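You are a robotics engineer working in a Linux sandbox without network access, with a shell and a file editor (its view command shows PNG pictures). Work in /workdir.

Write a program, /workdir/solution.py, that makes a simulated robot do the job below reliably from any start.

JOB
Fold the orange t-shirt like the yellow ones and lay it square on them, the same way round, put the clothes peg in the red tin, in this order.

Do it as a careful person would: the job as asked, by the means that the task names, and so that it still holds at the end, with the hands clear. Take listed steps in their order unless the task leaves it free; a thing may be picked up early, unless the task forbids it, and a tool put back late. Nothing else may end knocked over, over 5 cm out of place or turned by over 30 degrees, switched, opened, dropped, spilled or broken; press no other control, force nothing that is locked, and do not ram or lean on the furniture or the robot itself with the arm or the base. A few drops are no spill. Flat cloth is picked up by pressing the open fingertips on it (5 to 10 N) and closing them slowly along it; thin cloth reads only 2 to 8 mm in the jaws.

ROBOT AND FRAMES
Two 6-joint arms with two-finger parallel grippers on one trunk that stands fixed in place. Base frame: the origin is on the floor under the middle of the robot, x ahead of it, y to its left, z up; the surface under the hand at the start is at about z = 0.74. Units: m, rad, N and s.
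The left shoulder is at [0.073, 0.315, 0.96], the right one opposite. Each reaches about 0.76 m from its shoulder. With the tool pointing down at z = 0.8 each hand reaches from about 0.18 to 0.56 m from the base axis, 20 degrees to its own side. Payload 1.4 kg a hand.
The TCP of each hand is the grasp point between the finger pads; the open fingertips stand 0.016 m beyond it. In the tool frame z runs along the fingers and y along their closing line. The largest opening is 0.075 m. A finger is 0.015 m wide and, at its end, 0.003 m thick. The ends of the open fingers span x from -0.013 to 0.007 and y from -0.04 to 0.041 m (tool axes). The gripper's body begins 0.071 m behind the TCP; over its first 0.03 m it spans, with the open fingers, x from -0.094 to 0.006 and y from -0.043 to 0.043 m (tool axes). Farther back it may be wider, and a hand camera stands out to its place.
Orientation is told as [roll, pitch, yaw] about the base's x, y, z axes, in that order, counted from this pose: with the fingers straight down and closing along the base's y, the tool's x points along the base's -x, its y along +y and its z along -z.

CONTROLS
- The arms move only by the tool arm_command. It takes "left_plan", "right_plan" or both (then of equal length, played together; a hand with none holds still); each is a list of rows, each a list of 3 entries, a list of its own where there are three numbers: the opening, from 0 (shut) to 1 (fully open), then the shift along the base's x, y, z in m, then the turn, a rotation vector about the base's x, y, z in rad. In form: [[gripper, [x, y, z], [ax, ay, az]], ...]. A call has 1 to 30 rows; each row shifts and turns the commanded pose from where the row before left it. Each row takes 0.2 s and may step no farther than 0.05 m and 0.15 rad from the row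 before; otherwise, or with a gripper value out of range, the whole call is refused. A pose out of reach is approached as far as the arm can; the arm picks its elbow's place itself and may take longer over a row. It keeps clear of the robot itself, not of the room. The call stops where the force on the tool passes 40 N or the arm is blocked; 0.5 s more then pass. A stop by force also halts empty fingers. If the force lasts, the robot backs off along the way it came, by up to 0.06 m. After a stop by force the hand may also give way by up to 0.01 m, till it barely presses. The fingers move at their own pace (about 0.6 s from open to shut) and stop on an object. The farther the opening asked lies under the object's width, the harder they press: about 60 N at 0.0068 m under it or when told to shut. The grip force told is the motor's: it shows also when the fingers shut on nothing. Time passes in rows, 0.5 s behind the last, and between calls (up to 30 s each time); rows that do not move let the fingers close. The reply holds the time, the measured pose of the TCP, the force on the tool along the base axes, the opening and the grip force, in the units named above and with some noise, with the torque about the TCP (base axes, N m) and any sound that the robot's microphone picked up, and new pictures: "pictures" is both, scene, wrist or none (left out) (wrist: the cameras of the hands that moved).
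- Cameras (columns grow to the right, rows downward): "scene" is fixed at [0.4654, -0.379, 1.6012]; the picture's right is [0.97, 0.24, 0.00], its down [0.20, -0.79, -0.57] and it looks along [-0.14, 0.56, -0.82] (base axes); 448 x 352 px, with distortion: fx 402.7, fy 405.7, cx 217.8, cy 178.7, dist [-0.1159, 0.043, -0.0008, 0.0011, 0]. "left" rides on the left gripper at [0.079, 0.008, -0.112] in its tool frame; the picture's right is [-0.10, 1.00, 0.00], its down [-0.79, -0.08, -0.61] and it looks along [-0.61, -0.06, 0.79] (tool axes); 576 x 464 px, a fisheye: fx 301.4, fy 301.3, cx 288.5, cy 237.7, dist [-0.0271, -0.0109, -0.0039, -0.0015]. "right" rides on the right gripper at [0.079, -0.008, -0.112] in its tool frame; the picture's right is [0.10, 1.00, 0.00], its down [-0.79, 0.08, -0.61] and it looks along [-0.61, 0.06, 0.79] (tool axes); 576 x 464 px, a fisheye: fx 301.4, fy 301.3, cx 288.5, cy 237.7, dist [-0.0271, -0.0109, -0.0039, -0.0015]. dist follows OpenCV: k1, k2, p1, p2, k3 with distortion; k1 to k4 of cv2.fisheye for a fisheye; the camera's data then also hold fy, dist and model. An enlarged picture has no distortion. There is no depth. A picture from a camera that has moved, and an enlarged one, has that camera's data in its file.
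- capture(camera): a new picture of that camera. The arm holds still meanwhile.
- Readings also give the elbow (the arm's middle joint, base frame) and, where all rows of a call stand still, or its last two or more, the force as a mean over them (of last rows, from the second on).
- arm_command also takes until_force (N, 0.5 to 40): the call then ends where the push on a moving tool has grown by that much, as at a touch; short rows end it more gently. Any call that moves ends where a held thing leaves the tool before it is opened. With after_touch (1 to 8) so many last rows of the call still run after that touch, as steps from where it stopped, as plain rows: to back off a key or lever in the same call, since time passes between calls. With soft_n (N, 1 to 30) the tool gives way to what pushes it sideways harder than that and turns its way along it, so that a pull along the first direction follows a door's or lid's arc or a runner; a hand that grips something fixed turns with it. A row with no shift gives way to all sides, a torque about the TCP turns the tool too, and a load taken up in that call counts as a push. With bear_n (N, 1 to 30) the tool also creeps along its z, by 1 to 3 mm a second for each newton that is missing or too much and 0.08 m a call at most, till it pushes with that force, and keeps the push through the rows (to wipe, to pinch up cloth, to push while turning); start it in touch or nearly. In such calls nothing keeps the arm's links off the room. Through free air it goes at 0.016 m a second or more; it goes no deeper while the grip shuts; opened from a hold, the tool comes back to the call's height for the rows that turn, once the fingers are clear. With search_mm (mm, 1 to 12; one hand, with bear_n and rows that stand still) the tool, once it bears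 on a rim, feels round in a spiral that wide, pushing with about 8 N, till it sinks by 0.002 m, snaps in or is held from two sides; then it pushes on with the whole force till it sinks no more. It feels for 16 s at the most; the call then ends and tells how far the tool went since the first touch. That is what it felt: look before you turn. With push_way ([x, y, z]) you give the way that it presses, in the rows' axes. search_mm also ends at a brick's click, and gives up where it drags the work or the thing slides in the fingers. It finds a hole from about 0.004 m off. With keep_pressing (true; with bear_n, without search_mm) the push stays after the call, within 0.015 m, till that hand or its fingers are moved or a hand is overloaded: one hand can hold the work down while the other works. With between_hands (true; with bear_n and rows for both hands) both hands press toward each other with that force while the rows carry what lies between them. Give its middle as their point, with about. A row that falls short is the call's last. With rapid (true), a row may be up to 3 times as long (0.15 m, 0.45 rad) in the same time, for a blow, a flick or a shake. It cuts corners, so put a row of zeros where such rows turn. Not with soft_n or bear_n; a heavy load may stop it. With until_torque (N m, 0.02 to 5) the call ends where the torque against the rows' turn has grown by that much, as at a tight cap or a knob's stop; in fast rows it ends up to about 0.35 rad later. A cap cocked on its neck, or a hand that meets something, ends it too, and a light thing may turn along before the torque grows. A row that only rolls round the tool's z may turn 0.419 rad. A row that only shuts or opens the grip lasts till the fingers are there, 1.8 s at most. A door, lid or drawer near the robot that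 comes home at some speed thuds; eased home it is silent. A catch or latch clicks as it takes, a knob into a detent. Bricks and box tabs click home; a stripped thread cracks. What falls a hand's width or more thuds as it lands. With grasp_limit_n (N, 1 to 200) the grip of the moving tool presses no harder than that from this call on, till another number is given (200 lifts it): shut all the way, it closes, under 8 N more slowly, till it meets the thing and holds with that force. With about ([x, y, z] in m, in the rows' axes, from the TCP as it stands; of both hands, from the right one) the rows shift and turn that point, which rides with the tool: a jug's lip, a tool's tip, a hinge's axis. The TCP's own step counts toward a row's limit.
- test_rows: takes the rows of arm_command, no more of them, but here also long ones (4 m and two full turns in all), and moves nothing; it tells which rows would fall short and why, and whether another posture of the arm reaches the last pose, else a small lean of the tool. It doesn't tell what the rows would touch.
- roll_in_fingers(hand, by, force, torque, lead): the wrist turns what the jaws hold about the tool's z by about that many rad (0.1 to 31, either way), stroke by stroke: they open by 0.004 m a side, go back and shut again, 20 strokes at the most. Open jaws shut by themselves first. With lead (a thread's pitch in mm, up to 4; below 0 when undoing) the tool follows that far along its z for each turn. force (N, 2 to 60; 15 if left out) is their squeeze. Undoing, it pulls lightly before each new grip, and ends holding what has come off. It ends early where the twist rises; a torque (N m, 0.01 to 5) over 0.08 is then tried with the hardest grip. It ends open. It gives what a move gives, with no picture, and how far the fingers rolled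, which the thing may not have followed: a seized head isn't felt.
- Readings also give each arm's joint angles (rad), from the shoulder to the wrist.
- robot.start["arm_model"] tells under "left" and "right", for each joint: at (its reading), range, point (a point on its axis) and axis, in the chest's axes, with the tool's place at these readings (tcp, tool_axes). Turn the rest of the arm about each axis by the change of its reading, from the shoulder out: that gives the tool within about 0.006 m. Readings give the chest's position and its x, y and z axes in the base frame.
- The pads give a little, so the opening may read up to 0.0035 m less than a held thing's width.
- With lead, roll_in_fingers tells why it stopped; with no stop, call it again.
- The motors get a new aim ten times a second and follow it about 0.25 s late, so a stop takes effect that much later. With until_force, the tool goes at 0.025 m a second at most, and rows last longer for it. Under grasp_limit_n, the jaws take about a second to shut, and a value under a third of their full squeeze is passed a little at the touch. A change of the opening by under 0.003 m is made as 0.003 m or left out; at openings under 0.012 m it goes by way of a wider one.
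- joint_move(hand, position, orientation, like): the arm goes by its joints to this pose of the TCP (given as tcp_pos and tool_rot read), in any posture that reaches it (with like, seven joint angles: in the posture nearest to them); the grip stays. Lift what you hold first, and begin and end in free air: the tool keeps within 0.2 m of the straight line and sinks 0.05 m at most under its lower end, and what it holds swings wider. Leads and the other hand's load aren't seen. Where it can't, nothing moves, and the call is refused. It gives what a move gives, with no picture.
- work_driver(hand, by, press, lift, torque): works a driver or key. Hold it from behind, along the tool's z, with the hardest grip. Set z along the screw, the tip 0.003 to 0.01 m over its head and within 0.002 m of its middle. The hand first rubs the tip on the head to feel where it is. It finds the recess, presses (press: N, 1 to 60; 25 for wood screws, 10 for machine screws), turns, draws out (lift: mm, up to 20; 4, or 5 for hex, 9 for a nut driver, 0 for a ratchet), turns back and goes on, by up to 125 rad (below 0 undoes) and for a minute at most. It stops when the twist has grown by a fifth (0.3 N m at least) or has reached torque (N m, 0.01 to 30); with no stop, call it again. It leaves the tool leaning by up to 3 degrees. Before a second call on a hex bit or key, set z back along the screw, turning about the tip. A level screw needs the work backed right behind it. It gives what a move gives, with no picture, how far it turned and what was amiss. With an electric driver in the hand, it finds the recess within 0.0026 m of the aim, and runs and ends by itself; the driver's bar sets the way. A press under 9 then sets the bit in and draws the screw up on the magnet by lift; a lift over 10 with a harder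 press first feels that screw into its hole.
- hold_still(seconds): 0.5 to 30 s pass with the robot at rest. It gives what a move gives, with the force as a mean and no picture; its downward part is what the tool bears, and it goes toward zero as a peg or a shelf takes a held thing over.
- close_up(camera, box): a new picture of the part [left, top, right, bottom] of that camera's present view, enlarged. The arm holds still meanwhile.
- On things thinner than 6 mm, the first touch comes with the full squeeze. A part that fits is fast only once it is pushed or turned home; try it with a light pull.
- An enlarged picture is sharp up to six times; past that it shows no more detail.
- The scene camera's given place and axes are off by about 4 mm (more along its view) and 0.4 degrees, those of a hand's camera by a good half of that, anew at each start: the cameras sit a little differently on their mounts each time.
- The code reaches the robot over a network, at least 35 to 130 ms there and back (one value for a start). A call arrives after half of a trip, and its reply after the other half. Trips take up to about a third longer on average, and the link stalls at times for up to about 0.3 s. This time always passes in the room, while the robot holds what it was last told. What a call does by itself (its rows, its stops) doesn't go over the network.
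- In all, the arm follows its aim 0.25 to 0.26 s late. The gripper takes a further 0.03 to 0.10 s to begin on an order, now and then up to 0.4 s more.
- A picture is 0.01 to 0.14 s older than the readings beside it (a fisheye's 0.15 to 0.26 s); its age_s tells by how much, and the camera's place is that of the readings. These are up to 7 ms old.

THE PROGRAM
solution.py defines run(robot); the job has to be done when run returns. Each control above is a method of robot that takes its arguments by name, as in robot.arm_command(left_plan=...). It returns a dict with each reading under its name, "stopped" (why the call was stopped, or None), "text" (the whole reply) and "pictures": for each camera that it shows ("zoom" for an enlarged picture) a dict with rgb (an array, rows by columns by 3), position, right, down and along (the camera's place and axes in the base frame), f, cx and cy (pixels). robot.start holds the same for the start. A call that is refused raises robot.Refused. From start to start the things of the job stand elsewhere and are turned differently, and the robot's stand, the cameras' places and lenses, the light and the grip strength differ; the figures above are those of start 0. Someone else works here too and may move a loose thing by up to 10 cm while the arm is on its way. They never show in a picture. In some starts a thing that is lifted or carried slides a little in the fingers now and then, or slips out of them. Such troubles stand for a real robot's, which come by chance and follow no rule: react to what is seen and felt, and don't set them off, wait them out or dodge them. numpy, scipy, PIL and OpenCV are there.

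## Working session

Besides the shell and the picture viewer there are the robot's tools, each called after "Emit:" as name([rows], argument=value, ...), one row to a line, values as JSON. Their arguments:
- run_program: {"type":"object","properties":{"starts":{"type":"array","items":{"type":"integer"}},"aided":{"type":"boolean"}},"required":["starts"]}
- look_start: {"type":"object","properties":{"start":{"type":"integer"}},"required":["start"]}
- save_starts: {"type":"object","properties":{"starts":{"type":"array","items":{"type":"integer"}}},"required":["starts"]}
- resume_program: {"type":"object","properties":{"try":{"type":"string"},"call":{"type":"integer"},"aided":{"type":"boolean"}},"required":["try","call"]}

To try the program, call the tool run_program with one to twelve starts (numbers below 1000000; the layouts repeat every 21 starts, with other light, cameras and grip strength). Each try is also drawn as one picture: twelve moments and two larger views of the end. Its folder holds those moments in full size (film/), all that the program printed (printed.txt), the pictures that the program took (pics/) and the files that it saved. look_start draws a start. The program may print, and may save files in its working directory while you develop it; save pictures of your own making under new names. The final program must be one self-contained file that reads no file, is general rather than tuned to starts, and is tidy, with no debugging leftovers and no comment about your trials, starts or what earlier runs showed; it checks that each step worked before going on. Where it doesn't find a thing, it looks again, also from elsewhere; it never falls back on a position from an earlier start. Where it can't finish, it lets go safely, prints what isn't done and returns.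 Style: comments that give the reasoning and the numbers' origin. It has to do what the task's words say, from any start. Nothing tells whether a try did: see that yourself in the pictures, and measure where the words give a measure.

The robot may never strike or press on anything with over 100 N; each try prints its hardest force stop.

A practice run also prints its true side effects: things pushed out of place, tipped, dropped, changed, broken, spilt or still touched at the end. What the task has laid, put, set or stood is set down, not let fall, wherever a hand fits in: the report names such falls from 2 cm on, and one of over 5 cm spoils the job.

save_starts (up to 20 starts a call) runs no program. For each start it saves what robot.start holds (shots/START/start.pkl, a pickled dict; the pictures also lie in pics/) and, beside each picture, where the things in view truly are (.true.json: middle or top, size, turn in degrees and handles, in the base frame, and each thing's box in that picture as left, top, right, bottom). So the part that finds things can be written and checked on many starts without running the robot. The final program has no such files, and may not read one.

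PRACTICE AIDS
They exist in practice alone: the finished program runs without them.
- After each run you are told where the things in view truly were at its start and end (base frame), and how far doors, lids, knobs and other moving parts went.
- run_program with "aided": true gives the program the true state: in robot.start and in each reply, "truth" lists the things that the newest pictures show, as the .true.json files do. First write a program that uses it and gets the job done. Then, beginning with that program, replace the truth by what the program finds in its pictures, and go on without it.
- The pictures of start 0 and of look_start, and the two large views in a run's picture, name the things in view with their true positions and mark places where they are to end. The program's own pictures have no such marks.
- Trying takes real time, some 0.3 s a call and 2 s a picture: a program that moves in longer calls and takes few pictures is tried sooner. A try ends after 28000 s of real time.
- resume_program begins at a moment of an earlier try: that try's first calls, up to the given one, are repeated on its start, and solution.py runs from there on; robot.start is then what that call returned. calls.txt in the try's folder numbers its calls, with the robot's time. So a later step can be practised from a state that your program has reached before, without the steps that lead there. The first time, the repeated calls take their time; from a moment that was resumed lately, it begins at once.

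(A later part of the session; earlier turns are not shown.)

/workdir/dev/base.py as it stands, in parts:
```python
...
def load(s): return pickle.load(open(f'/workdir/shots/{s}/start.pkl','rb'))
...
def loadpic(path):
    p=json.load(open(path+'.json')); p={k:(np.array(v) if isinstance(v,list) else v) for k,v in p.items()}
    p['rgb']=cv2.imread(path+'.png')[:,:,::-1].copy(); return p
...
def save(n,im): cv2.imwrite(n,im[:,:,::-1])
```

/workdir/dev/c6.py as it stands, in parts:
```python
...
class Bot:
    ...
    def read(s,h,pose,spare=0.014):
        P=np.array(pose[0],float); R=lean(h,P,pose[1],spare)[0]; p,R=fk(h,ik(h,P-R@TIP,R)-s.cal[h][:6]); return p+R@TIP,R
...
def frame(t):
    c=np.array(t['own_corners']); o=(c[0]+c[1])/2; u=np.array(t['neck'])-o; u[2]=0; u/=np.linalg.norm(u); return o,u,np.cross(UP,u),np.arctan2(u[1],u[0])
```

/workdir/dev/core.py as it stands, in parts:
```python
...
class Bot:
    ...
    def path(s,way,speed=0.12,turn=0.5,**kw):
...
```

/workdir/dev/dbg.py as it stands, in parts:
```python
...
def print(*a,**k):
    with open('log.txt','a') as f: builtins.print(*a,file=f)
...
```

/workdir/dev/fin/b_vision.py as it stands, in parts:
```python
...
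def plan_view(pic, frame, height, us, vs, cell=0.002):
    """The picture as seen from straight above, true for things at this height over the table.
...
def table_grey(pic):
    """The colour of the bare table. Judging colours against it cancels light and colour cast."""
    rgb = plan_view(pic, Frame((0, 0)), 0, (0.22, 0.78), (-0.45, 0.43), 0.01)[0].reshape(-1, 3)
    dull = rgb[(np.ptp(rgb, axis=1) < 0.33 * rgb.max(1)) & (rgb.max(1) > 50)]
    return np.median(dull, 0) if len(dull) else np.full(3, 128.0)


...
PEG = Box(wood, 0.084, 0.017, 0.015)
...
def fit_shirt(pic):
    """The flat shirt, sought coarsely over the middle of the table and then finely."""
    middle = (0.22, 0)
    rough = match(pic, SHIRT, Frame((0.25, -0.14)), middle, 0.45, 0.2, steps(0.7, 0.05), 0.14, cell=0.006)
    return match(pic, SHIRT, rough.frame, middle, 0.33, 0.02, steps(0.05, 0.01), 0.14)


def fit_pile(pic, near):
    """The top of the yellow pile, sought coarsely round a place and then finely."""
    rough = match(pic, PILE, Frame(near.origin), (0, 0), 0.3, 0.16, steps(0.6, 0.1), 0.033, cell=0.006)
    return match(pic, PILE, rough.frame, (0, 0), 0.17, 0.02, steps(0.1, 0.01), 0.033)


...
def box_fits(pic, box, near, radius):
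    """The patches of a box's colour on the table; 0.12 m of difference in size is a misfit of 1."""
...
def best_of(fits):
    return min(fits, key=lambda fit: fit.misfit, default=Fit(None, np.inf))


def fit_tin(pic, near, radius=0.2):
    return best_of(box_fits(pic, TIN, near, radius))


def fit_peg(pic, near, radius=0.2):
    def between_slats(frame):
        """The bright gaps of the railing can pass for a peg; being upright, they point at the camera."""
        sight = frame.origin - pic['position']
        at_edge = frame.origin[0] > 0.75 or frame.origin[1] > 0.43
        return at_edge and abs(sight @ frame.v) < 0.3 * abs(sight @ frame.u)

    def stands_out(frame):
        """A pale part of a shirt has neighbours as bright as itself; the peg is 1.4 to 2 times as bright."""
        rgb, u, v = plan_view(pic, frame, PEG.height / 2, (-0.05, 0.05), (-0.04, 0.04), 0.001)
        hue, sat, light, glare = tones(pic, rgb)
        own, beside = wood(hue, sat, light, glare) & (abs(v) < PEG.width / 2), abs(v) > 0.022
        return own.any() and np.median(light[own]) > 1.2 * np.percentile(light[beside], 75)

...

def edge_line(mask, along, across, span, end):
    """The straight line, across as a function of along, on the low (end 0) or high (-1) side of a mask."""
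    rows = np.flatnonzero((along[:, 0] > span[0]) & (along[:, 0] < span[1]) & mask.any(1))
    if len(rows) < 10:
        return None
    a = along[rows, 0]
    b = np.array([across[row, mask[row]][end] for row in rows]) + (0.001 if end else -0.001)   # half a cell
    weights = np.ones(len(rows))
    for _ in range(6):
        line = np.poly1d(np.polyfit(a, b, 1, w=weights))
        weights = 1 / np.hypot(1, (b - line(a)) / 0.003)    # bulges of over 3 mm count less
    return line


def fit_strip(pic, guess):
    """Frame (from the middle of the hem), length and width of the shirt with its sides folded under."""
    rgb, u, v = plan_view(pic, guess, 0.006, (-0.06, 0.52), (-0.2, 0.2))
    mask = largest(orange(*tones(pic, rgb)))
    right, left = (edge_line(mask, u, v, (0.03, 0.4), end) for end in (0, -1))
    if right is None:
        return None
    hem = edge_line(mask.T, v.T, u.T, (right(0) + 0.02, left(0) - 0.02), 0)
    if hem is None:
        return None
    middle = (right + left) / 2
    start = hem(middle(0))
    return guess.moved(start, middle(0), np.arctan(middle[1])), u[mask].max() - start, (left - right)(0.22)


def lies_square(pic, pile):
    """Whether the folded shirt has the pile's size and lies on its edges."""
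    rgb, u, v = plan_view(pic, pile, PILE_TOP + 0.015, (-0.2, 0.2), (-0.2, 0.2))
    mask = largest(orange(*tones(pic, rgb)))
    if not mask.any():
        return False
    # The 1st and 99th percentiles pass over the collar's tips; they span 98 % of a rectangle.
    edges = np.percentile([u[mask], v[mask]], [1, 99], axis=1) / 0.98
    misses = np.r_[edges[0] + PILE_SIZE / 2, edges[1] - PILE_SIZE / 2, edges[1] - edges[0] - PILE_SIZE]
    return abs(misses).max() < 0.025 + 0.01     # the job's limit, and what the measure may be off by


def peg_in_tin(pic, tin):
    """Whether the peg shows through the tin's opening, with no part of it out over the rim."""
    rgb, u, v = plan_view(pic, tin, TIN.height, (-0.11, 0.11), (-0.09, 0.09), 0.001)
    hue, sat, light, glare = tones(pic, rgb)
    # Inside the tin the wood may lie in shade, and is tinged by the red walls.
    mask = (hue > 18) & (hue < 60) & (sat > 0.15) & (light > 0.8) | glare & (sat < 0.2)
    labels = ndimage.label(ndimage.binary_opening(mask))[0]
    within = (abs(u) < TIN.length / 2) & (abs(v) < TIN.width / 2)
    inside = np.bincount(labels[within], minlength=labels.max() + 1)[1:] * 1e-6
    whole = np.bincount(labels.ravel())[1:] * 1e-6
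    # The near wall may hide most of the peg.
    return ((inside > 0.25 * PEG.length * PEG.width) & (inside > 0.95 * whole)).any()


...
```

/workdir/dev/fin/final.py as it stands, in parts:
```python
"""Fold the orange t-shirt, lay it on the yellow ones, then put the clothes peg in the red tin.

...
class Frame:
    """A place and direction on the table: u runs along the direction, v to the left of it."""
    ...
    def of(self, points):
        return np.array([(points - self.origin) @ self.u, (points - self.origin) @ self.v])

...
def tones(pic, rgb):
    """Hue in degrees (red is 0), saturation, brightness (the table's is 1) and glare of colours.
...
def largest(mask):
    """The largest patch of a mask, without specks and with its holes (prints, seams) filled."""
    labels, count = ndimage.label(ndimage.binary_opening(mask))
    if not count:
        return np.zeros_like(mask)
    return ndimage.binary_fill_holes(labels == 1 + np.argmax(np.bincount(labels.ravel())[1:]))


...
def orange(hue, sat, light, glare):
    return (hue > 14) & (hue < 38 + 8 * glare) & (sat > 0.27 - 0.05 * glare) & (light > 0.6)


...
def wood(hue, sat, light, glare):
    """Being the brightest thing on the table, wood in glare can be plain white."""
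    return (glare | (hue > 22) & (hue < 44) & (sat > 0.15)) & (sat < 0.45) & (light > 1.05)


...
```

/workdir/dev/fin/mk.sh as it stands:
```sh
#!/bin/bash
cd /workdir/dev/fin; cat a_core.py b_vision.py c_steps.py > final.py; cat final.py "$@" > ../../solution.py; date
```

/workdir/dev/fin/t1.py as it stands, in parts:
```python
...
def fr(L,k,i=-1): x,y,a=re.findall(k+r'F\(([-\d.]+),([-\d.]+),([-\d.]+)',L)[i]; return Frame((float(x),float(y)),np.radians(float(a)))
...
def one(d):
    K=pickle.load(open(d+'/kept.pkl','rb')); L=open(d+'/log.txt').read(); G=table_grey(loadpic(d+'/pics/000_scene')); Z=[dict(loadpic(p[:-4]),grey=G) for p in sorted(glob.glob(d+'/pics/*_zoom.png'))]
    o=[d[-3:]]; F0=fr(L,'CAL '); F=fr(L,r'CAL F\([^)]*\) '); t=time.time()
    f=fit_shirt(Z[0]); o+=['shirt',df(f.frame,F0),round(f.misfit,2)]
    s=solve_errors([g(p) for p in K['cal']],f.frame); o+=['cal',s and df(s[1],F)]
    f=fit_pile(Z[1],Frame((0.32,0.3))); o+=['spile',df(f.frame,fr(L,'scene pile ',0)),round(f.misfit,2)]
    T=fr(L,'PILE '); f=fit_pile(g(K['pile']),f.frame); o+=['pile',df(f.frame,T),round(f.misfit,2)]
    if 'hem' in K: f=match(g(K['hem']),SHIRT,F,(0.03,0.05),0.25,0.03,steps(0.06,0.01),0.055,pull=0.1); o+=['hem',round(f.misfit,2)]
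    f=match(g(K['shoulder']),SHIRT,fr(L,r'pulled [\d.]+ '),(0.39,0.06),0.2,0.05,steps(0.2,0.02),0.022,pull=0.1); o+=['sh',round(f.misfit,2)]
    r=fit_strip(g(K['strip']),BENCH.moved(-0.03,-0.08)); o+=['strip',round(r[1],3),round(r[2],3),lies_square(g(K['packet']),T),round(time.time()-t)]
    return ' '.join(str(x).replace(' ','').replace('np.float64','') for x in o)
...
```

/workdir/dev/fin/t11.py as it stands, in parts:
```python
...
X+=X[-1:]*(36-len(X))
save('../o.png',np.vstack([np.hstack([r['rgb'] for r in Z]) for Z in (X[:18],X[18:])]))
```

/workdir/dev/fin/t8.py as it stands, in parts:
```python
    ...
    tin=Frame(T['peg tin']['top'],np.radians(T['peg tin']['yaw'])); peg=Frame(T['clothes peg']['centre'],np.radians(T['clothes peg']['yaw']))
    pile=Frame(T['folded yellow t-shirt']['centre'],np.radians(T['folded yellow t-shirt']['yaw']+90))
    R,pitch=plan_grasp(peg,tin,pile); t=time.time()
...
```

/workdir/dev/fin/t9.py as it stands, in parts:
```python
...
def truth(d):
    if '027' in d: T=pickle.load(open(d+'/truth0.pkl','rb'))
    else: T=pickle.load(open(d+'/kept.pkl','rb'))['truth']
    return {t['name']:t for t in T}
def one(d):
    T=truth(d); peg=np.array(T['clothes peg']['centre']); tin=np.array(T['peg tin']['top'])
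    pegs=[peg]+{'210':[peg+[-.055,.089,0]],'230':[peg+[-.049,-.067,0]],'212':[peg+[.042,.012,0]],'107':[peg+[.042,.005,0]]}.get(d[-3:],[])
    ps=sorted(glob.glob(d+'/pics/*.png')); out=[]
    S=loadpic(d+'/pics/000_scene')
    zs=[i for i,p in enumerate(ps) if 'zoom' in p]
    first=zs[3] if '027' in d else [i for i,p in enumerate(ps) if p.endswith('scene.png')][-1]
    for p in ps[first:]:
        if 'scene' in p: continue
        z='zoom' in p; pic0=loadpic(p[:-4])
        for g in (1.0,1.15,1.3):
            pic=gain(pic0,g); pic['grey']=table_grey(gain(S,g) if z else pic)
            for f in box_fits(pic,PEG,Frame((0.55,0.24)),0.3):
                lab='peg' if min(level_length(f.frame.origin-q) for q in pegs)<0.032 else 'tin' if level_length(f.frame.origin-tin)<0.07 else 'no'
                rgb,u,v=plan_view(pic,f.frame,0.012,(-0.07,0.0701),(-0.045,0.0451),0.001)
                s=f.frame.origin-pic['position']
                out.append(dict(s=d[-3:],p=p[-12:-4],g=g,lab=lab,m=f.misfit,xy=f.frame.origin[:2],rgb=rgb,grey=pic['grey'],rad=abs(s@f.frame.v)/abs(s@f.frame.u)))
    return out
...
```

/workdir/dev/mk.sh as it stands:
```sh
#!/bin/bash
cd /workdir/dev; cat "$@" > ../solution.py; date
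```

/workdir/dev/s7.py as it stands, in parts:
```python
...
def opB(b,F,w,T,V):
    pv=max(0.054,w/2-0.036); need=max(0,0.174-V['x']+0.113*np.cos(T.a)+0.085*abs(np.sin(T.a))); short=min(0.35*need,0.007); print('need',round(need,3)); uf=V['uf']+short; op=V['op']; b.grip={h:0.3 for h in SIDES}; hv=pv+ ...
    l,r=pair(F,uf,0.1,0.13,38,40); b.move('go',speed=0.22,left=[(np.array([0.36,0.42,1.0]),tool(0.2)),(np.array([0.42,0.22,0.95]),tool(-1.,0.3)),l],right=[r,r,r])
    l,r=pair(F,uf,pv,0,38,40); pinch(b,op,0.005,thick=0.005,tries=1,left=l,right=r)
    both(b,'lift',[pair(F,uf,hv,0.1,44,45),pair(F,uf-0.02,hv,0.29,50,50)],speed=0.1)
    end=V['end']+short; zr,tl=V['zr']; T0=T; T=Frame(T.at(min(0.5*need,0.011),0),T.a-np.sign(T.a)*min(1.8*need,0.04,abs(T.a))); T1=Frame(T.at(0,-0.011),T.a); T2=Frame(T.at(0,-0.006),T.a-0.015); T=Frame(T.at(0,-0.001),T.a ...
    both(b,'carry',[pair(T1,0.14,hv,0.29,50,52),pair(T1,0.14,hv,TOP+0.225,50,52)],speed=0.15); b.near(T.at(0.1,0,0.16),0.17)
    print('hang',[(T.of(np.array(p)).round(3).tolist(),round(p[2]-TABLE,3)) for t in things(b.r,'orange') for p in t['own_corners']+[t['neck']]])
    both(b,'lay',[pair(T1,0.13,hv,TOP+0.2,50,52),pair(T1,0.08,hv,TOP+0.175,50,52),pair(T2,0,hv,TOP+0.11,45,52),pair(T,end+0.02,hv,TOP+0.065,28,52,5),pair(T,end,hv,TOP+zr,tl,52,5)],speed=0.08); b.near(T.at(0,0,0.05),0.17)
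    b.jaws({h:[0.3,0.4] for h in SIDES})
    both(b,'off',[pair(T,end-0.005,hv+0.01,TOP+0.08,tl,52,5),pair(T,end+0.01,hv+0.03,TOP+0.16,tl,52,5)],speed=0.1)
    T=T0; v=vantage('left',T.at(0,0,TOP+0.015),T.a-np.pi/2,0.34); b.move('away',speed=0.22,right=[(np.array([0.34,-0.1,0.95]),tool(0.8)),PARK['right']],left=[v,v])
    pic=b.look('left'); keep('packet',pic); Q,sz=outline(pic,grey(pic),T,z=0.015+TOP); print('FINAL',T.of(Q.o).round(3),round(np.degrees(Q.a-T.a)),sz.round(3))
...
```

View /workdir/dev/o.png

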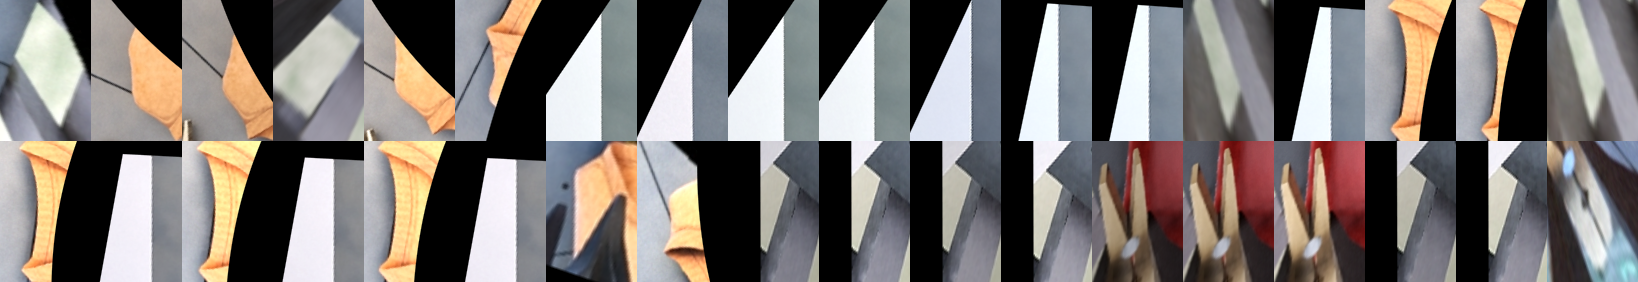

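```bash
cd /workdir/dev/fin; cat > t12.py <<'E'
import sys,pickle; sys.path.insert(0,'..')
from final import *
R=pickle.load(open('cand.pkl','rb'))
u,v=np.meshgrid(np.arange(-0.07,0.0701,0.001),np.arange(-0.045,0.0451,0.001),indexing='ij')
def slat(r): return (r['xy'][0]>0.75 or r['xy'][1]>0.43) and r['rad']<0.35
for r in R:
    h,s,l,gl=tones(r,r['rgb'])
    own=wood(h,s,l,gl)&(abs(v)<0.0085)&(abs(u)<0.05)
    ring=((abs(v)>0.022)|(abs(u)>0.055))
    r['t']=((s<0.2)&(l>0.45)&(l<0.85*np.median(l[own])))[ring].mean() if own.any() else 0
for t in (0,0.4,0.5,0.55,0.6,0.65,0.7):
  print(t,[sum(1 for r in R if r['lab']==lab and (r['m']<.22)==g and not slat(r) and r['t']>t) for lab in ('peg','no') for g in (1,0)])
for r in R:
    if r['m']<.22 and not slat(r) and (r['lab']=='no' and r['t']>0.55 or r['lab']=='peg' and r['t']<0.6): print(r['lab'],r['s'],r['p'],r['g'],r['xy'].round(2),round(r['m'],2),round(r['t'],2))
E
python3 t12.py
```

```text
0 [501, 30, 105, 930]
0.4 [494, 27, 40, 419]
0.5 [494, 26, 8, 242]
0.55 [493, 26, 3, 178]
0.6 [488, 26, 1, 144]
0.65 [484, 26, 0, 102]
0.7 [479, 23, 0, 68]
peg 107 109_left 1.3 [0.57 0.4 ] 0.07 0.31
peg 107 110_zoom 1.0 [0.52 0.41] 0.13 0.55
peg 107 110_zoom 1.15 [0.52 0.41] 0.13 0.55
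peg 107 110_zoom 1.3 [0.52 0.41] 0.14 0.56
no 108 112_left 1.0 [0.49 0.48] 0.16 0.6
no 110 109_left 1.3 [0.51 0.46] 0.21 0.65
peg 112 102_left 1.0 [0.55 0.33] 0.1 0.58
peg 112 102_left 1.15 [0.55 0.33] 0.1 0.58
peg 112 102_left 1.3 [0.55 0.33] 0.1 0.58
no 118 137_left 1.3 [0.43 0.41] 0.18 0.57
peg 302 101_left 1.3 [0.54 0.28] 0.2 0.26
peg 308 098_left 1.3 [0.47 0.26] 0.06 0.26
peg 308 116_left 1.3 [0.47 0.26] 0.16 0.25
peg 308 126_left 1.3 [0.47 0.26] 0.09 0.38
peg 311 100_zoom 1.3 [0.57 0.35] 0.06 0.06
peg 311 104_zoom 1.3 [0.57 0.35] 0.06 0.06
```

```bash
cd /workdir/dev/fin; python3 - <<'E'
s=open('b_vision.py').read()
a=s.index('    def stands_out(frame):'); b=s.index('def edge_line')
s=s[:a]+'''    def on_bare_table(frame):
        """Unlike a pale corner of something larger, the peg has darker grey on most sides."""
        rgb, u, v = plan_view(pic, frame, PEG.height, (-0.07, 0.07), (-0.045, 0.045), 0.001)
        hue, sat, light, glare = tones(pic, rgb)
        own = wood(hue, sat, light, glare) & (abs(u) < 0.05) & (abs(v) < PEG.width / 2)
        if not own.any():
            return False
        bare = (sat < 0.2) & (light > 0.45) & (light < 0.85 * np.median(light[own]))
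        return bare[(abs(u) > 0.055) | (abs(v) > 0.022)].mean() > 0.55

    fits = box_fits(pic, PEG, near, radius)
    return best_of(fit for fit in fits if not between_slats(fit.frame) and on_bare_table(fit.frame))


'''+s[b:]
s=s.replace("abs(sight @ frame.v) < 0.3 * abs","abs(sight @ frame.v) < 0.35 * abs")
open('b_vision.py','w').write(s)
E
./mk.sh w1.py; cat t1.py
cat > t13.py <<'E'
# shirt, pile, strip, packet, calibration edges under extra gain
import sys,pickle,glob; sys.path.insert(0,'..')
from base import loadpic,save
from final import *
from multiprocessing import Pool
def gain(p,g): return dict(p,rgb=np.clip(p['rgb']*g,0,255).astype(np.uint8))
def one(d):
    K=dict(pickle.load(open(d+'/kept.pkl','rb'))); T={t['name']:t for t in pickle.load(open(d+'/truth0.pkl','rb'))}
    S=loadpic(d+'/pics/000_scene'); ps=sorted(glob.glob(d+'/pics/*.png')); zs=[p for p in ps if 'zoom' in p]
    y=T['folded yellow t-shirt']; out=[]
    ip=ps.index(zs[2 if '307' in d else 1])
    for g in (1,1.15,1.3):
        def Z(p): return dict(gain(loadpic(p[:-4]),g),grey=table_grey(gain(S,g)))
        def W(p): p=gain(p,g); return dict(p,grey=table_grey(p))
        o=[d[-3:],g]
        f=fit_shirt(Z(zs[0])); o+=['shirt',(f.frame.origin[:2]*1e3).round(),round(f.misfit,2)]
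        f=fit_pile(Z(ps[ip]),Frame((0.32,0.3))); o+=['pileZ',((f.frame.origin-y['centre'])[:2]*1e3).round(),round(f.misfit,2)]
        f=fit_pile(W(loadpic(ps[ip+1][:-4])),f.frame); o+=['pileW',((f.frame.origin-y['centre'])[:2]*1e3).round(),round(f.misfit,2)]
        a=K['fit_strip'][0]; r=fit_strip(W(a[0]),Frame(*a[1]['frame'])); o+=['strip',(r[0].origin[:2]*1e3).round(),round(r[1],3),round(r[2],3)]
        a=K['lies_square'][0]; o+=[lies_square(W(a[0]),Frame(*a[1]['frame']))]
        o+=[[int(peg_in_tin(W(a[0]),Frame(*a[1]['frame']))) for a in K['peg_in_tin']]]
        o+=[[round(fit_tin(W(a[0]),Frame(*a[1]['frame'])).misfit,2) for a in K['peg_in_tin']]]
        out.append(' '.join(map(str,o)))
    return '\n'.join(out)
with Pool(2) as p:
    for l in p.map(one,sorted(glob.glob('/workdir/runs/027_start*'))): print(l)
E
python3 t13.py
```

```text
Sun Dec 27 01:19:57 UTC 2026
import sys,pickle,re,glob,time; sys.path.insert(0,'..')
from base import loadpic
from final import *
from multiprocessing import Pool
def fr(L,k,i=-1): x,y,a=re.findall(k+r'F\(([-\d.]+),([-\d.]+),([-\d.]+)',L)[i]; return Frame((float(x),float(y)),np.radians(float(a)))
def df(A,B): return (B.of(A.origin)*1e3).round().astype(int).tolist()+[round(np.degrees(A.angle-B.angle),1)]
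def g(p): return dict(p,grey=table_grey(p))
def one(d):
    K=pickle.load(open(d+'/kept.pkl','rb')); L=open(d+'/log.txt').read(); G=table_grey(loadpic(d+'/pics/000_scene')); Z=[dict(loadpic(p[:-4]),grey=G) for p in sorted(glob.glob(d+'/pics/*_zoom.png'))]
    o=[d[-3:]]; F0=fr(L,'CAL '); F=fr(L,r'CAL F\([^)]*\) '); t=time.time()
    f=fit_shirt(Z[0]); o+=['shirt',df(f.frame,F0),round(f.misfit,2)]
    s=solve_errors([g(p) for p in K['cal']],f.frame); o+=['cal',s and df(s[1],F)]
    f=fit_pile(Z[1],Frame((0.32,0.3))); o+=['spile',df(f.frame,fr(L,'scene pile ',0)),round(f.misfit,2)]
    T=fr(L,'PILE '); f=fit_pile(g(K['pile']),f.frame); o+=['pile',df(f.frame,T),round(f.misfit,2)]
    if 'hem' in K: f=match(g(K['hem']),SHIRT,F,(0.03,0.05),0.25,0.03,steps(0.06,0.01),0.055,pull=0.1); o+=['hem',round(f.misfit,2)]
    f=match(g(K['shoulder']),SHIRT,fr(L,r'pulled [\d.]+ '),(0.39,0.06),0.2,0.05,steps(0.2,0.02),0.022,pull=0.1); o+=['sh',round(f.misfit,2)]
    r=fit_strip(g(K['strip']),BENCH.moved(-0.03,-0.08)); o+=['strip',round(r[1],3),round(r[2],3),lies_square(g(K['packet']),T),round(time.time()-t)]
    return ' '.join(str(x).replace(' ','').replace('np.float64','') for x in o)
with Pool(6) as p:
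    for l in p.map(one,sorted(glob.glob('/workdir/runs/02[56]_start*'))): print(l)multiprocessing.pool.RemoteTraceback: 
"""
Traceback (most recent call last):
  File "/workdir/dev/fin/t13.py", line 19, in one
    a=K['fit_strip'][0]; r=fit_strip(W(a[0]),Frame(*a[1]['frame'])); o+=['strip',(r[0].origin[:2]*1e3).round(),round(r[1],3),round(r[2],3)]
                                                                                  ~^^^
TypeError: 'NoneType' object is not subscriptable
"""

The above exception was the direct cause of the following exception:

Traceback (most recent call last):
  File "/workdir/dev/fin/t13.py", line 26, in <module>
    for l in p.map(one,sorted(glob.glob('/workdir/runs/027_start*'))): print(l)
             ~~~~~^^^^^^^^^^^^^^^^^^^^^^^^^^^^^^^^^^^^^^^^^^^^^^^^^^^
TypeError: 'NoneType' object is not subscriptable
```

```bash
cd /workdir/dev/fin; sed -i "s/o+=\['strip',(r\[0\].origin\[:2\]\*1e3).round(),round(r\[1\],3),round(r\[2\],3)\]/o+=['strip',(r[0].origin[:2]*1e3).round(),round(r[1],3),round(r[2],3)] if r else ['NOSTRIP',table_grey(W(a[0]))]/" t13.py; python3 t13.py
```

```text
300 1 shirt [ 211. -199.] 0.04 pileZ [-8. -7.] 0.06 pileW [-27.  -1.] 0.05 strip [260.  22.] 0.444 0.191 True [0, 1] [np.float64(0.01), np.float64(0.01)]
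300 1.15 shirt [ 211. -199.] 0.04 pileZ [-8. -7.] 0.06 pileW [-27.  -1.] 0.05 strip [260.  22.] 0.444 0.191 True [0, 1] [np.float64(0.01), np.float64(0.02)]
300 1.3 shirt [ 211. -199.] 0.04 pileZ [-7. -9.] 0.1 pileW [-30.   3.] 0.41 strip [260.  22.] 0.444 0.191 True [0, 1] [np.float64(0.01), np.float64(0.01)]
301 1 shirt [ 214. -145.] 0.04 pileZ [-21.   8.] 0.05 pileW [-9. -5.] 0.06 strip [253.  15.] 0.449 0.182 True [0, 1] [np.float64(0.03), np.float64(0.02)]
301 1.15 shirt [ 214. -145.] 0.04 pileZ [-21.   8.] 0.06 pileW [-9. -5.] 0.06 strip [253.  15.] 0.449 0.182 True [0, 1] [np.float64(0.03), np.float64(0.02)]
301 1.3 shirt [ 214. -145.] 0.04 pileZ [-17.   2.] 0.75 pileW [-10.  -4.] 0.08 strip [253.  15.] 0.449 0.182 True [0, 1] [np.float64(0.03), np.float64(0.02)]
302 1 shirt [ 227. -156.] 0.04 pileZ [7. 3.] 0.06 pileW [-7. 21.] 0.05 strip [258.  11.] 0.447 0.198 True [0, 1] [np.float64(0.02), np.float64(0.03)]
302 1.15 shirt [ 227. -156.] 0.04 pileZ [7. 3.] 0.06 pileW [-7. 21.] 0.05 strip [258.  12.] 0.448 0.198 True [0, 1] [np.float64(0.02), np.float64(0.03)]
302 1.3 shirt [ 227. -156.] 0.04 pileZ [5. 3.] 0.09 pileW [-7. 21.] 0.05 strip [258.  12.] 0.448 0.198 True [0, 1] [np.float64(0.02), np.float64(0.03)]
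303 1 shirt [ 198. -190.] 0.03 pileZ [ 6. -5.] 0.06 pileW [-11.   2.] 0.05 strip [256.  21.] 0.444 0.19 True [0, 1] [np.float64(0.03), np.float64(0.03)]
303 1.15 shirt [ 198. -190.] 0.03 pileZ [ 6. -5.] 0.08 pileW [-11.   2.] 0.05 strip [256.  21.] 0.444 0.19 True [0, 1] [np.float64(0.03), np.float64(0.03)]
303 1.3 shirt [ 198. -190.] 0.04 pileZ [ 7. -8.] 0.19 pileW [-12.   2.] 0.05 strip [256.  21.] 0.444 0.19 True [0, 1] [np.float64(0.03), np.float64(0.03)]
304 1 shirt [ 190. -235.] 0.04 pileZ [-5. 15.] 0.07 pileW [-9. 14.] 0.04 strip [257.  22.] 0.445 0.185 True [0, 1] [np.float64(0.04), np.float64(0.03)]
304 1.15 shirt [ 190. -233.] 0.05 pileZ [-5. 15.] 0.07 pileW [-9. 14.] 0.04 strip [257.  22.] 0.445 0.185 True [0, 1] [np.float64(0.04), np.float64(0.03)]
304 1.3 shirt [ 190. -235.] 0.05 pileZ [-5. 13.] 0.08 pileW [-9. 13.] 0.04 strip [257.  22.] 0.445 0.185 True [0, 1] [np.float64(0.04), np.float64(0.03)]
305 1 shirt [ 283. -257.] 0.04 pileZ [-14.   8.] 0.05 pileW [-16.  12.] 0.06 strip [248.  18.] 0.453 0.199 True [0, 1] [np.float64(0.04), np.float64(0.02)]
305 1.15 shirt [ 283. -257.] 0.05 pileZ [-14.   8.] 0.1 pileW [-16.  12.] 0.06 strip [248.  18.] 0.453 0.2 True [0, 1] [np.float64(0.04), np.float64(0.02)]
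305 1.3 shirt [ 283. -257.] 0.05 pileZ [-14.   6.] 0.56 pileW [-16.  10.] 0.05 strip [248.  18.] 0.453 0.2 False [0, 1] [np.float64(0.04), np.float64(0.02)]
306 1 shirt [ 180. -214.] 0.06 pileZ [-9. 15.] 0.1 pileW [-23.  13.] 0.05 strip [253.  18.] 0.448 0.18 True [0, 1] [np.float64(0.05), np.float64(0.04)]
306 1.15 shirt [ 180. -216.] 0.06 pileZ [-9. 15.] 0.1 pileW [-23.  13.] 0.05 strip [253.  18.] 0.448 0.181 True [0, 1] [np.float64(0.05), np.float64(0.04)]
306 1.3 shirt [ 180. -216.] 0.06 pileZ [-9. 15.] 0.12 pileW [-26.  17.] 0.06 strip [253.  18.] 0.448 0.18 True [0, 1] [np.float64(0.05), np.float64(0.04)]
307 1 shirt [ 334. -133.] 0.35 pileZ [  3. -19.] 0.09 pileW [-22.   8.] 0.07 strip [258.  22.] 0.448 0.195 True [0, 1] [np.float64(0.04), np.float64(0.01)]
307 1.15 shirt [ 334. -133.] 0.35 pileZ [  3. -19.] 0.09 pileW [-22.   9.] 0.07 strip [258.  22.] 0.448 0.195 True [0, 1] [np.float64(0.04), np.float64(0.01)]
307 1.3 shirt [ 334. -133.] 0.36 pileZ [  6. -19.] 0.14 pileW [-23.   8.] 0.06 strip [259.  22.] 0.448 0.195 True [0, 1] [np.float64(0.04), np.float64(0.0)]
308 1 shirt [ 212. -165.] 0.06 pileZ [-3.  9.] 0.04 pileW [-29.  16.] 0.06 strip [253.  20.] 0.447 0.195 True [0] [np.float64(0.05)]
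308 1.15 shirt [ 211. -163.] 0.06 pileZ [-3.  9.] 0.04 pileW [-31.  16.] 0.06 strip [253.  21.] 0.447 0.195 True [0] [np.float64(0.04)]
308 1.3 shirt [ 208. -155.] 1.52 pileZ [-5. 17.] 0.19 pileW [-54. 261.] 1.06 NOSTRIP [204. 204. 200.] False [0] [np.float64(0.05)]
309 1 shirt [202. -97.] 0.17 pileZ [4. 5.] 0.29 pileW [ 1. -1.] 0.06 strip [257.  12.] 0.442 0.187 True [0, 1] [np.float64(0.02), np.float64(0.03)]
309 1.15 shirt [202. -97.] 0.17 pileZ [4. 5.] 0.3 pileW [ 1. -1.] 0.06 strip [257.  12.] 0.442 0.187 True [0, 1] [np.float64(0.02), np.float64(0.02)]
309 1.3 shirt [202. -97.] 0.18 pileZ [4. 5.] 0.36 pileW [ 3. -1.] 0.05 strip [257.  12.] 0.442 0.187 True [0, 1] [np.float64(0.02), np.float64(0.04)]
310 1 shirt [ 230. -147.] 0.16 pileZ [ 7. -8.] 0.13 pileW [-10.   0.] 0.07 strip [258.  15.] 0.446 0.193 True [0, 1] [np.float64(0.01), np.float64(0.02)]
310 1.15 shirt [ 230. -147.] 0.17 pileZ [ 6. -8.] 0.16 pileW [-11.   1.] 0.07 strip [257.  15.] 0.447 0.193 True [0, 1] [np.float64(0.01), np.float64(0.02)]
310 1.3 shirt [ 230. -147.] 0.17 pileZ [ 8. 10.] 0.65 pileW [-10.   0.] 0.06 strip [256.  16.] 0.448 0.193 True [0, 1] [np.float64(0.01), np.float64(0.02)]
311 1 shirt [ 270. -176.] 0.03 pileZ [-247. -110.] 1.35 pileW [-40.  23.] 0.51 strip [253.  21.] 0.445 0.187 True [0, 1] [np.float64(0.02), np.float64(0.02)]
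311 1.15 shirt [ 270. -178.] 0.04 pileZ [-247. -110.] 1.44 pileW [-40.  23.] 0.51 strip [253.  21.] 0.445 0.187 True [0, 1] [np.float64(0.02), np.float64(0.02)]
311 1.3 shirt [ 272. -182.] 0.06 pileZ [-247. -110.] 1.44 pileW [-40.  23.] 0.5 strip [253.  21.] 0.445 0.187 True [0, 1] [np.float64(0.02), np.float64(0.02)]
```

```bash
cd /workdir/dev/fin; cat > v6.py <<'E'
import sys,pickle,glob; sys.path.insert(0,'..')
from base import loadpic,save
from final import *
ims=[]
for d in sorted(glob.glob(f'/workdir/runs/{sys.argv[1]}_start*')):
    K=dict(pickle.load(open(d+'/kept.pkl','rb')))
    if 'lies_square' not in K: continue
    a=K['lies_square'][0]; F=Frame(*a[1]['frame'])
    rgb,u,v=plan_view(a[0],F,0.05,(-0.17,0.17),(-0.14,0.14),0.001); rgb=rgb[::-1,::-1].copy()
    cv2.rectangle(rgb,(140-95,170-115),(140+95,170+115),(0,255,255),1); cv2.putText(rgb,d[-3:],(3,14),0,0.5,(255,255,255),1); ims.append(rgb)
    try:
        T={t['name']:t for t in pickle.load(open(d+'/truth1.pkl','rb'))}; T0={t['name']:t for t in pickle.load(open(d+'/truth0.pkl','rb'))}
        y=T.get('folded yellow t-shirt') or T0['folded yellow t-shirt']; P=Frame(y['centre'],np.radians(y['yaw']+90)); o=T['orange t-shirt']
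        if abs(P.angle)>1.5: P=Frame(y['centre'],P.angle+np.pi)
        print(d[-3:],'c',(P.of(np.array(o['centre']))*1e3).round(),'neck',(P.of(np.array(o['neck']))*1e3).round(),'box',(P.of(np.array(o['corners'])).T*1e3).round().astype(int).tolist(),'own',(P.of(np.array(o['own_corners'])).T*1e3).round().astype(int).tolist(),o['top_z'])
    except Exception as e: print(d[-3:],repr(e))
ims+=[ims[0]*0]*(12-len(ims))
save('../o.png',np.vstack([np.hstack(ims[:6]),np.hstack(ims[6:])]))
E
python3 v6.py 027; grep -B1 -A6 -m1 fit_pile /workdir/runs/027_start311/log.txt
```

```text
300 c [-19.   1.] neck [97. -4.] box [[94, 94], [-112, 94], [-117, -89], [67, -104]] own [[63, 19], [57, -30], [34, 28], [31, -49]] 0.821
301 c [-21.   4.] neck [97.  4.] box [[89, 98], [-117, 82], [-112, -81], [99, -75]] own [[53, 27], [55, -5], [25, 14], [36, -53]] 0.827
302 c [-17.   3.] neck [100.   8.] box [[-108, 101], [-113, -90], [90, -83], [97, 108]] own [[59, 15], [64, -49], [22, -13], [39, -35]] 0.822
303 c [-25.   6.] neck [94. 10.] box [[70, 106], [-118, 86], [-119, -90], [74, -88]] own [[62, 36], [57, -26], [26, 20], [41, 0]] 0.828
304 c [-21.   7.] neck [92.  9.] box [[-107, 100], [-124, -70], [71, -86], [83, 102]] own [[90, 82], [72, -47], [46, 23], [21, -37]] 0.826
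305 c [-21.   4.] neck [94. 23.] box [[77, 119], [-113, 96], [-101, -104], [91, -65]] own [[61, 30], [46, -47], [29, -11], [39, -19]] 0.826
306 c [-22.   8.] neck [95.  6.] box [[85, 105], [-119, 87], [-120, -74], [85, -93]] own [[53, 28], [65, -12], [29, 40], [41, -32]] 0.83
307 c [-21.  -5.] neck [102.  -5.] box [[79, 101], [-116, 87], [-115, -106], [80, -98]] own [[69, 82], [68, -34], [25, -33], [40, 26]] 0.828
308 c [ 0. -3.] neck [112.  -6.] box [[106, 100], [-88, 96], [-103, -97], [94, -102]] own [[91, 26], [89, -54], [44, -24], [63, -19]] 0.817
309 c [-29.   4.] neck [86. 21.] box [[82, 102], [-118, 94], [-123, -80], [61, -96]] own [[79, 38], [63, -35], [24, 23], [9, -50]] 0.833
310 c [-24.   5.] neck [90. 24.] box [[75, 112], [-112, 91], [-110, -92], [93, -68]] own [[69, 48], [56, -11], [22, 8], [26, -39]] 0.827
311 c [-22.  -0.] neck [98. 18.] box [[-122, 77], [-100, -93], [76, -107], [77, 107]] own [[62, 59], [65, -42], [48, 4], [29, -25]] 0.831
 98.5 park:740 l[193,554,1001] r[2,-3,58] F-2.2 w25.7 r[226,-524,935] r[-2,-3,-48] F0.2 w26.0 
   fit_pile F(0.101,0.181,-11.5) m=1.35
103.5 locate:789 l[475,282,997] r[9,0,-90] F-2.5 w14.9 
   fit_pile F(0.345,0.301,-10.9) m=0.05
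106.4 locate:789 l[344,300,997] r[5,0,-102] F0.4 w14.9 
   fit_pile F(0.341,0.302,-9.2) m=0.05
112.2 measure_strip:981 r[416,-68,1007] r[-16,-8,74] F-2.2 w26.0 
   fit_strip (F(0.253,0.021,-16.5), np.float64(0.44503321033236265), np.float64(0.18657809244240126))
```

View /workdir/dev/o.png

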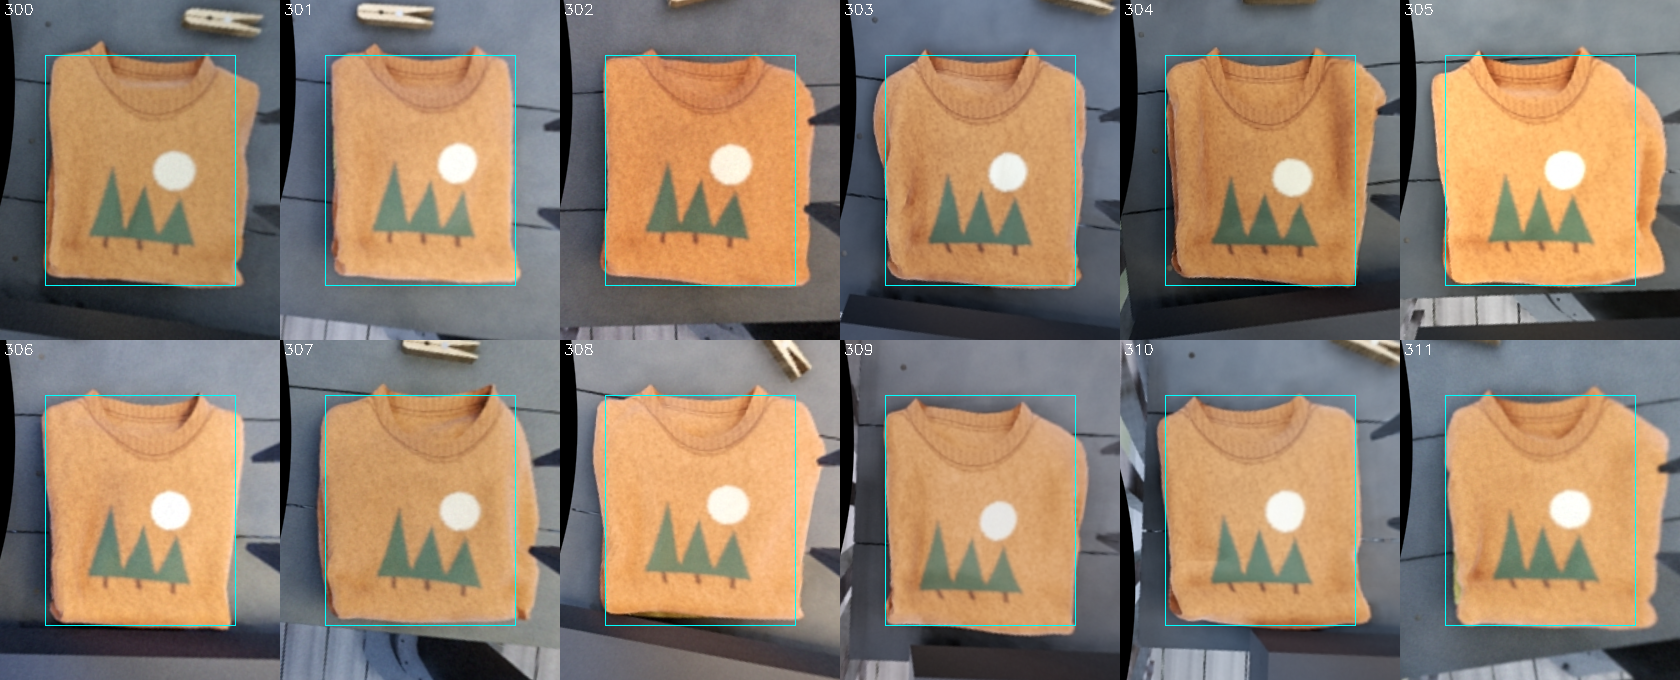

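```bash
cd /workdir/dev/fin; python3 - <<'E'
import pickle,glob,numpy as np
for d in sorted(glob.glob('/workdir/runs/027_start*')):
    K=dict(pickle.load(open(d+'/kept.pkl','rb'))); o,a=K['lies_square'][0][1]['frame']
    print(d[-3:],'est',o[:2].round(3),round(np.degrees(a),1),*[[(t['centre'],t['yaw']+90) for t in pickle.load(open(d+f'/truth{k}.pkl','rb')) if 'yellow' in t['name']] for k in '01'])
E
```

```text
300 est [0.313 0.28 ] 6.3 [([0.305, 0.282, 0.771], 8.0), ([0.319, 0.281, 0.75], 6.0)] [([0.305, 0.282, 0.771], 8.0), ([0.319, 0.281, 0.75], 6.0)]
301 est [0.347 0.295] 6.3 [([0.356, 0.293, 0.771], 6.0), ([0.369, 0.291, 0.75], 4.0)] [([0.356, 0.293, 0.771], 6.0), ([0.369, 0.291, 0.75], 4.0)]
302 est [0.346 0.29 ] -2.3 [([0.347, 0.293, 0.771], -2.0), ([0.357, 0.283, 0.75], -4.0)] [([0.347, 0.293, 0.771], -2.0), ([0.357, 0.283, 0.75], -4.0)]
303 est [0.297 0.328] 8.0 [([0.304, 0.319, 0.771], 7.0), ([0.317, 0.317, 0.75], 4.0)] [([0.304, 0.319, 0.771], 7.0), ([0.317, 0.317, 0.75], 4.0)]
304 est [0.28  0.302] -6.3 [([0.291, 0.293, 0.771], -6.0), ([0.3, 0.279, 0.75], -8.0)] [([0.291, 0.293, 0.771], -6.0), ([0.3, 0.279, 0.75], -8.0)]
305 est [0.318 0.305] -2.3 [([0.314, 0.307, 0.771], -3.0), ([0.324, 0.296, 0.75], -5.0)] [([0.314, 0.307, 0.771], -3.0), ([0.324, 0.296, 0.75], -5.0)]
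306 est [0.29  0.298] 1.1 [([0.285, 0.295, 0.771], 1.0), ([0.295, 0.287, 0.75], -2.0)] [([0.285, 0.295, 0.771], 1.0), ([0.295, 0.287, 0.75], -2.0)]
307 est [0.373 0.271] 4.0 [([0.364, 0.279, 0.771], 5.0), ([0.377, 0.275, 0.75], 2.0)] [([0.364, 0.279, 0.771], 5.0), ([0.377, 0.275, 0.75], 2.0)]
308 est [0.286 0.307] 9.2 [([0.278, 0.315, 0.771], 11.0), ([0.292, 0.315, 0.75], 9.0)] [([0.278, 0.315, 0.771], 11.0)]
309 est [0.294 0.374] 2.9 [([0.298, 0.367, 0.771], 3.0), ([0.31, 0.361, 0.75], 0.0)] [([0.298, 0.367, 0.771], 3.0), ([0.31, 0.361, 0.75], 0.0)]
310 est [0.289 0.427] 2.3 [([0.28, 0.427, 0.771], 2.0), ([0.291, 0.42, 0.75], -1.0)] [([0.28, 0.427, 0.771], 2.0), ([0.291, 0.42, 0.75], -1.0)]
311 est [0.341 0.302] -9.2 [([0.34, 0.304, 0.771], -11.0), ([0.348, 0.291, 0.75], -14.0)] [([0.34, 0.304, 0.771], -11.0), ([0.348, 0.291, 0.75], -14.0)]
```

```bash
cd /workdir/dev/fin; cat > v7.py <<'E'
import sys,pickle,glob
from final import *
A=[]
for d in sorted(sum([glob.glob(f'/workdir/runs/{r}_start*') for r in sys.argv[1:]],[])):
    T=pickle.load(open(d+'/truth1.pkl','rb')); T0=pickle.load(open(d+'/truth0.pkl','rb'))
    y=max([t for t in T0+T if 'yellow' in t['name']],key=lambda t:t['centre'][2]); P=Frame(y['centre'],np.radians(y['yaw']+90)); o=[t for t in T if 'orange' in t['name']][0]
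    if abs(P.angle)>1.5: P=Frame(y['centre'],P.angle+np.pi)
    B=P.of(np.array(o['corners'])).T*1e3; B=np.array([B[np.argmax(B@s)] for s in ((1,1),(1,-1),(-1,-1),(-1,1))])
    row=np.r_[P.of(np.array(o['centre']))*1e3,P.of(np.array(o['neck']))*1e3,B.ravel(),P.of(np.array(o['own_corners']))[0].max()*1e3]; A.append(row)
    print(d[-3:],*['%5.0f'%x for x in row])
print('    centre      neck        far-left    far-right   near-right  near-left  own')
print('avg',*['%5.0f'%x for x in np.mean(A,0)]); print('sd ',*['%5.0f'%x for x in np.std(A,0)])
E
python3 v7.py 027
```

```text
300    -5    -1   111   -10   111    87    77  -109  -106   -88   -95    95    78
301    -8     2   109    -2   105    92   109   -82  -102   -81  -101    83    67
302    -7    -6   110    -5   111    95    97   -96  -106   -96   -94    95    72
303   -12     3   107     2    88    99    82   -96  -110   -87  -101    89    76
304   -11    -5   102    -7    96    87    78  -101  -116   -79   -93    91   104
305   -11    -6   106    10    92   106    99   -79   -94  -111   -99    89    72
306   -12     1   105    -7   101    92    90  -106  -114   -76  -105    85    75
307    -9    -9   114   -15    96    92    87  -107  -108  -105   -99    88    86
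308     0    -3   112    -6   106   100    94  -102  -103   -97   -88    96    91
309   -17    -1    99    10    99    91    68  -106  -115   -80  -101    93    93
310   -13    -2   101    11    92   101   100   -81  -104   -93   -96    89    82
311   -11   -10   109     2    93    91    81  -122   -95   -99  -108    72    75
    centre      neck        far-left    far-right   near-right  near-left  own
avg   -10    -3   107    -2    99    94    89   -99  -106   -91   -98    89    81
sd      4     4     4     8     7     6    11    12     7    11     5     6    10
```

```bash
cd /workdir/dev/fin; cat > v8.py <<'E'
import sys,pickle,glob; sys.path.insert(0,'..')
from base import loadpic,save
from final import *
ims=[];A=[]
for d in sorted(glob.glob(f'/workdir/runs/{sys.argv[1]}_start*')):
    K=dict(pickle.load(open(d+'/kept.pkl','rb')))
    if 'fit_strip' not in K: continue
    a=K['fit_strip'][0]; F=fit_strip(a[0],Frame(*a[1]['frame']))[0]
    rgb,u,v=plan_view(a[0],F,0.006,(-0.02,0.48),(-0.14,0.14),0.001); m=largest(orange(*tones(a[0],rgb)))
    us=[0.02,0.1,0.18,0.22,0.26,0.3,0.34,0.38,0.40]
    L=[v[i][m[i]].max()*1e3 for x in us for i in [int((x+0.02)*1e3)]]; R=[v[i][m[i]].min()*1e3 for x in us for i in [int((x+0.02)*1e3)]]
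    A.append(L+R); print(d[-3:],*['%4.0f'%x for x in L],'|',*['%4.0f'%x for x in R])
    rgb=rgb[::-1,::-1].copy()
    cv2.rectangle(rgb,(140-95,480-450),(140+95,480),(0,255,255),1); cv2.putText(rgb,d[-3:],(3,14),0,0.5,(255,255,255),1); ims.append(rgb)
print('avg',*['%4.0f'%x for x in np.mean(A,0)])
ims+=[ims[0]*0]*(12-len(ims))
save('../o.png',np.vstack([np.hstack(ims[:6]),np.hstack(ims[6:])]))
E
python3 v8.py 027
```

```text
300   98   94   95   95   95   96   96   94   97 |  -93  -94  -96  -97  -96  -95  -93  -91  -89
301   95   92   91   90   89   90   89   90   92 |  -91  -92  -91  -91  -89  -88  -88  -87  -85
302  104  101   98   98   97   97   97  100  101 |  -99 -100 -100  -99  -99  -96  -94  -93  -86
303   94   93   92   93   93   95   97   98  103 |  -91  -93  -96  -98  -97  -95  -92  -86  -81
304   93   92   92   92   91   91   92   97   96 |  -92  -93  -92  -92  -93  -92  -91  -89  -86
305   99  100   99   99   97   98  100  101  100 |  -99  -98 -102 -101  -97  -99  -99  -99  -93
306   91   89   89   89   89   90   89   93   98 |  -88  -90  -89  -89  -89  -91  -90  -90  -89
307   92   94   97  100  101   98  100  100  101 |  -88  -94  -97 -100  -98 -100  -97  -93  -84
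308   95   96   96   96   96   98  101  102  102 |  -94  -95  -99 -101 -100  -98  -98  -95  -90
309   95   94   93   94   93   93   93   92   95 |  -93  -93  -92  -90  -91  -92  -94  -97  -98
310  100   98   96   95   94   94   96   96   97 |  -94  -97  -94  -94  -94  -92  -93  -93  -95
311   93   93   92   92   91   92   94   95   96 |  -89  -93  -92  -93  -95  -94  -92  -89  -85
avg   96   95   94   94   94   94   95   97   98  -93  -94  -95  -95  -95  -94  -93  -92  -88
```

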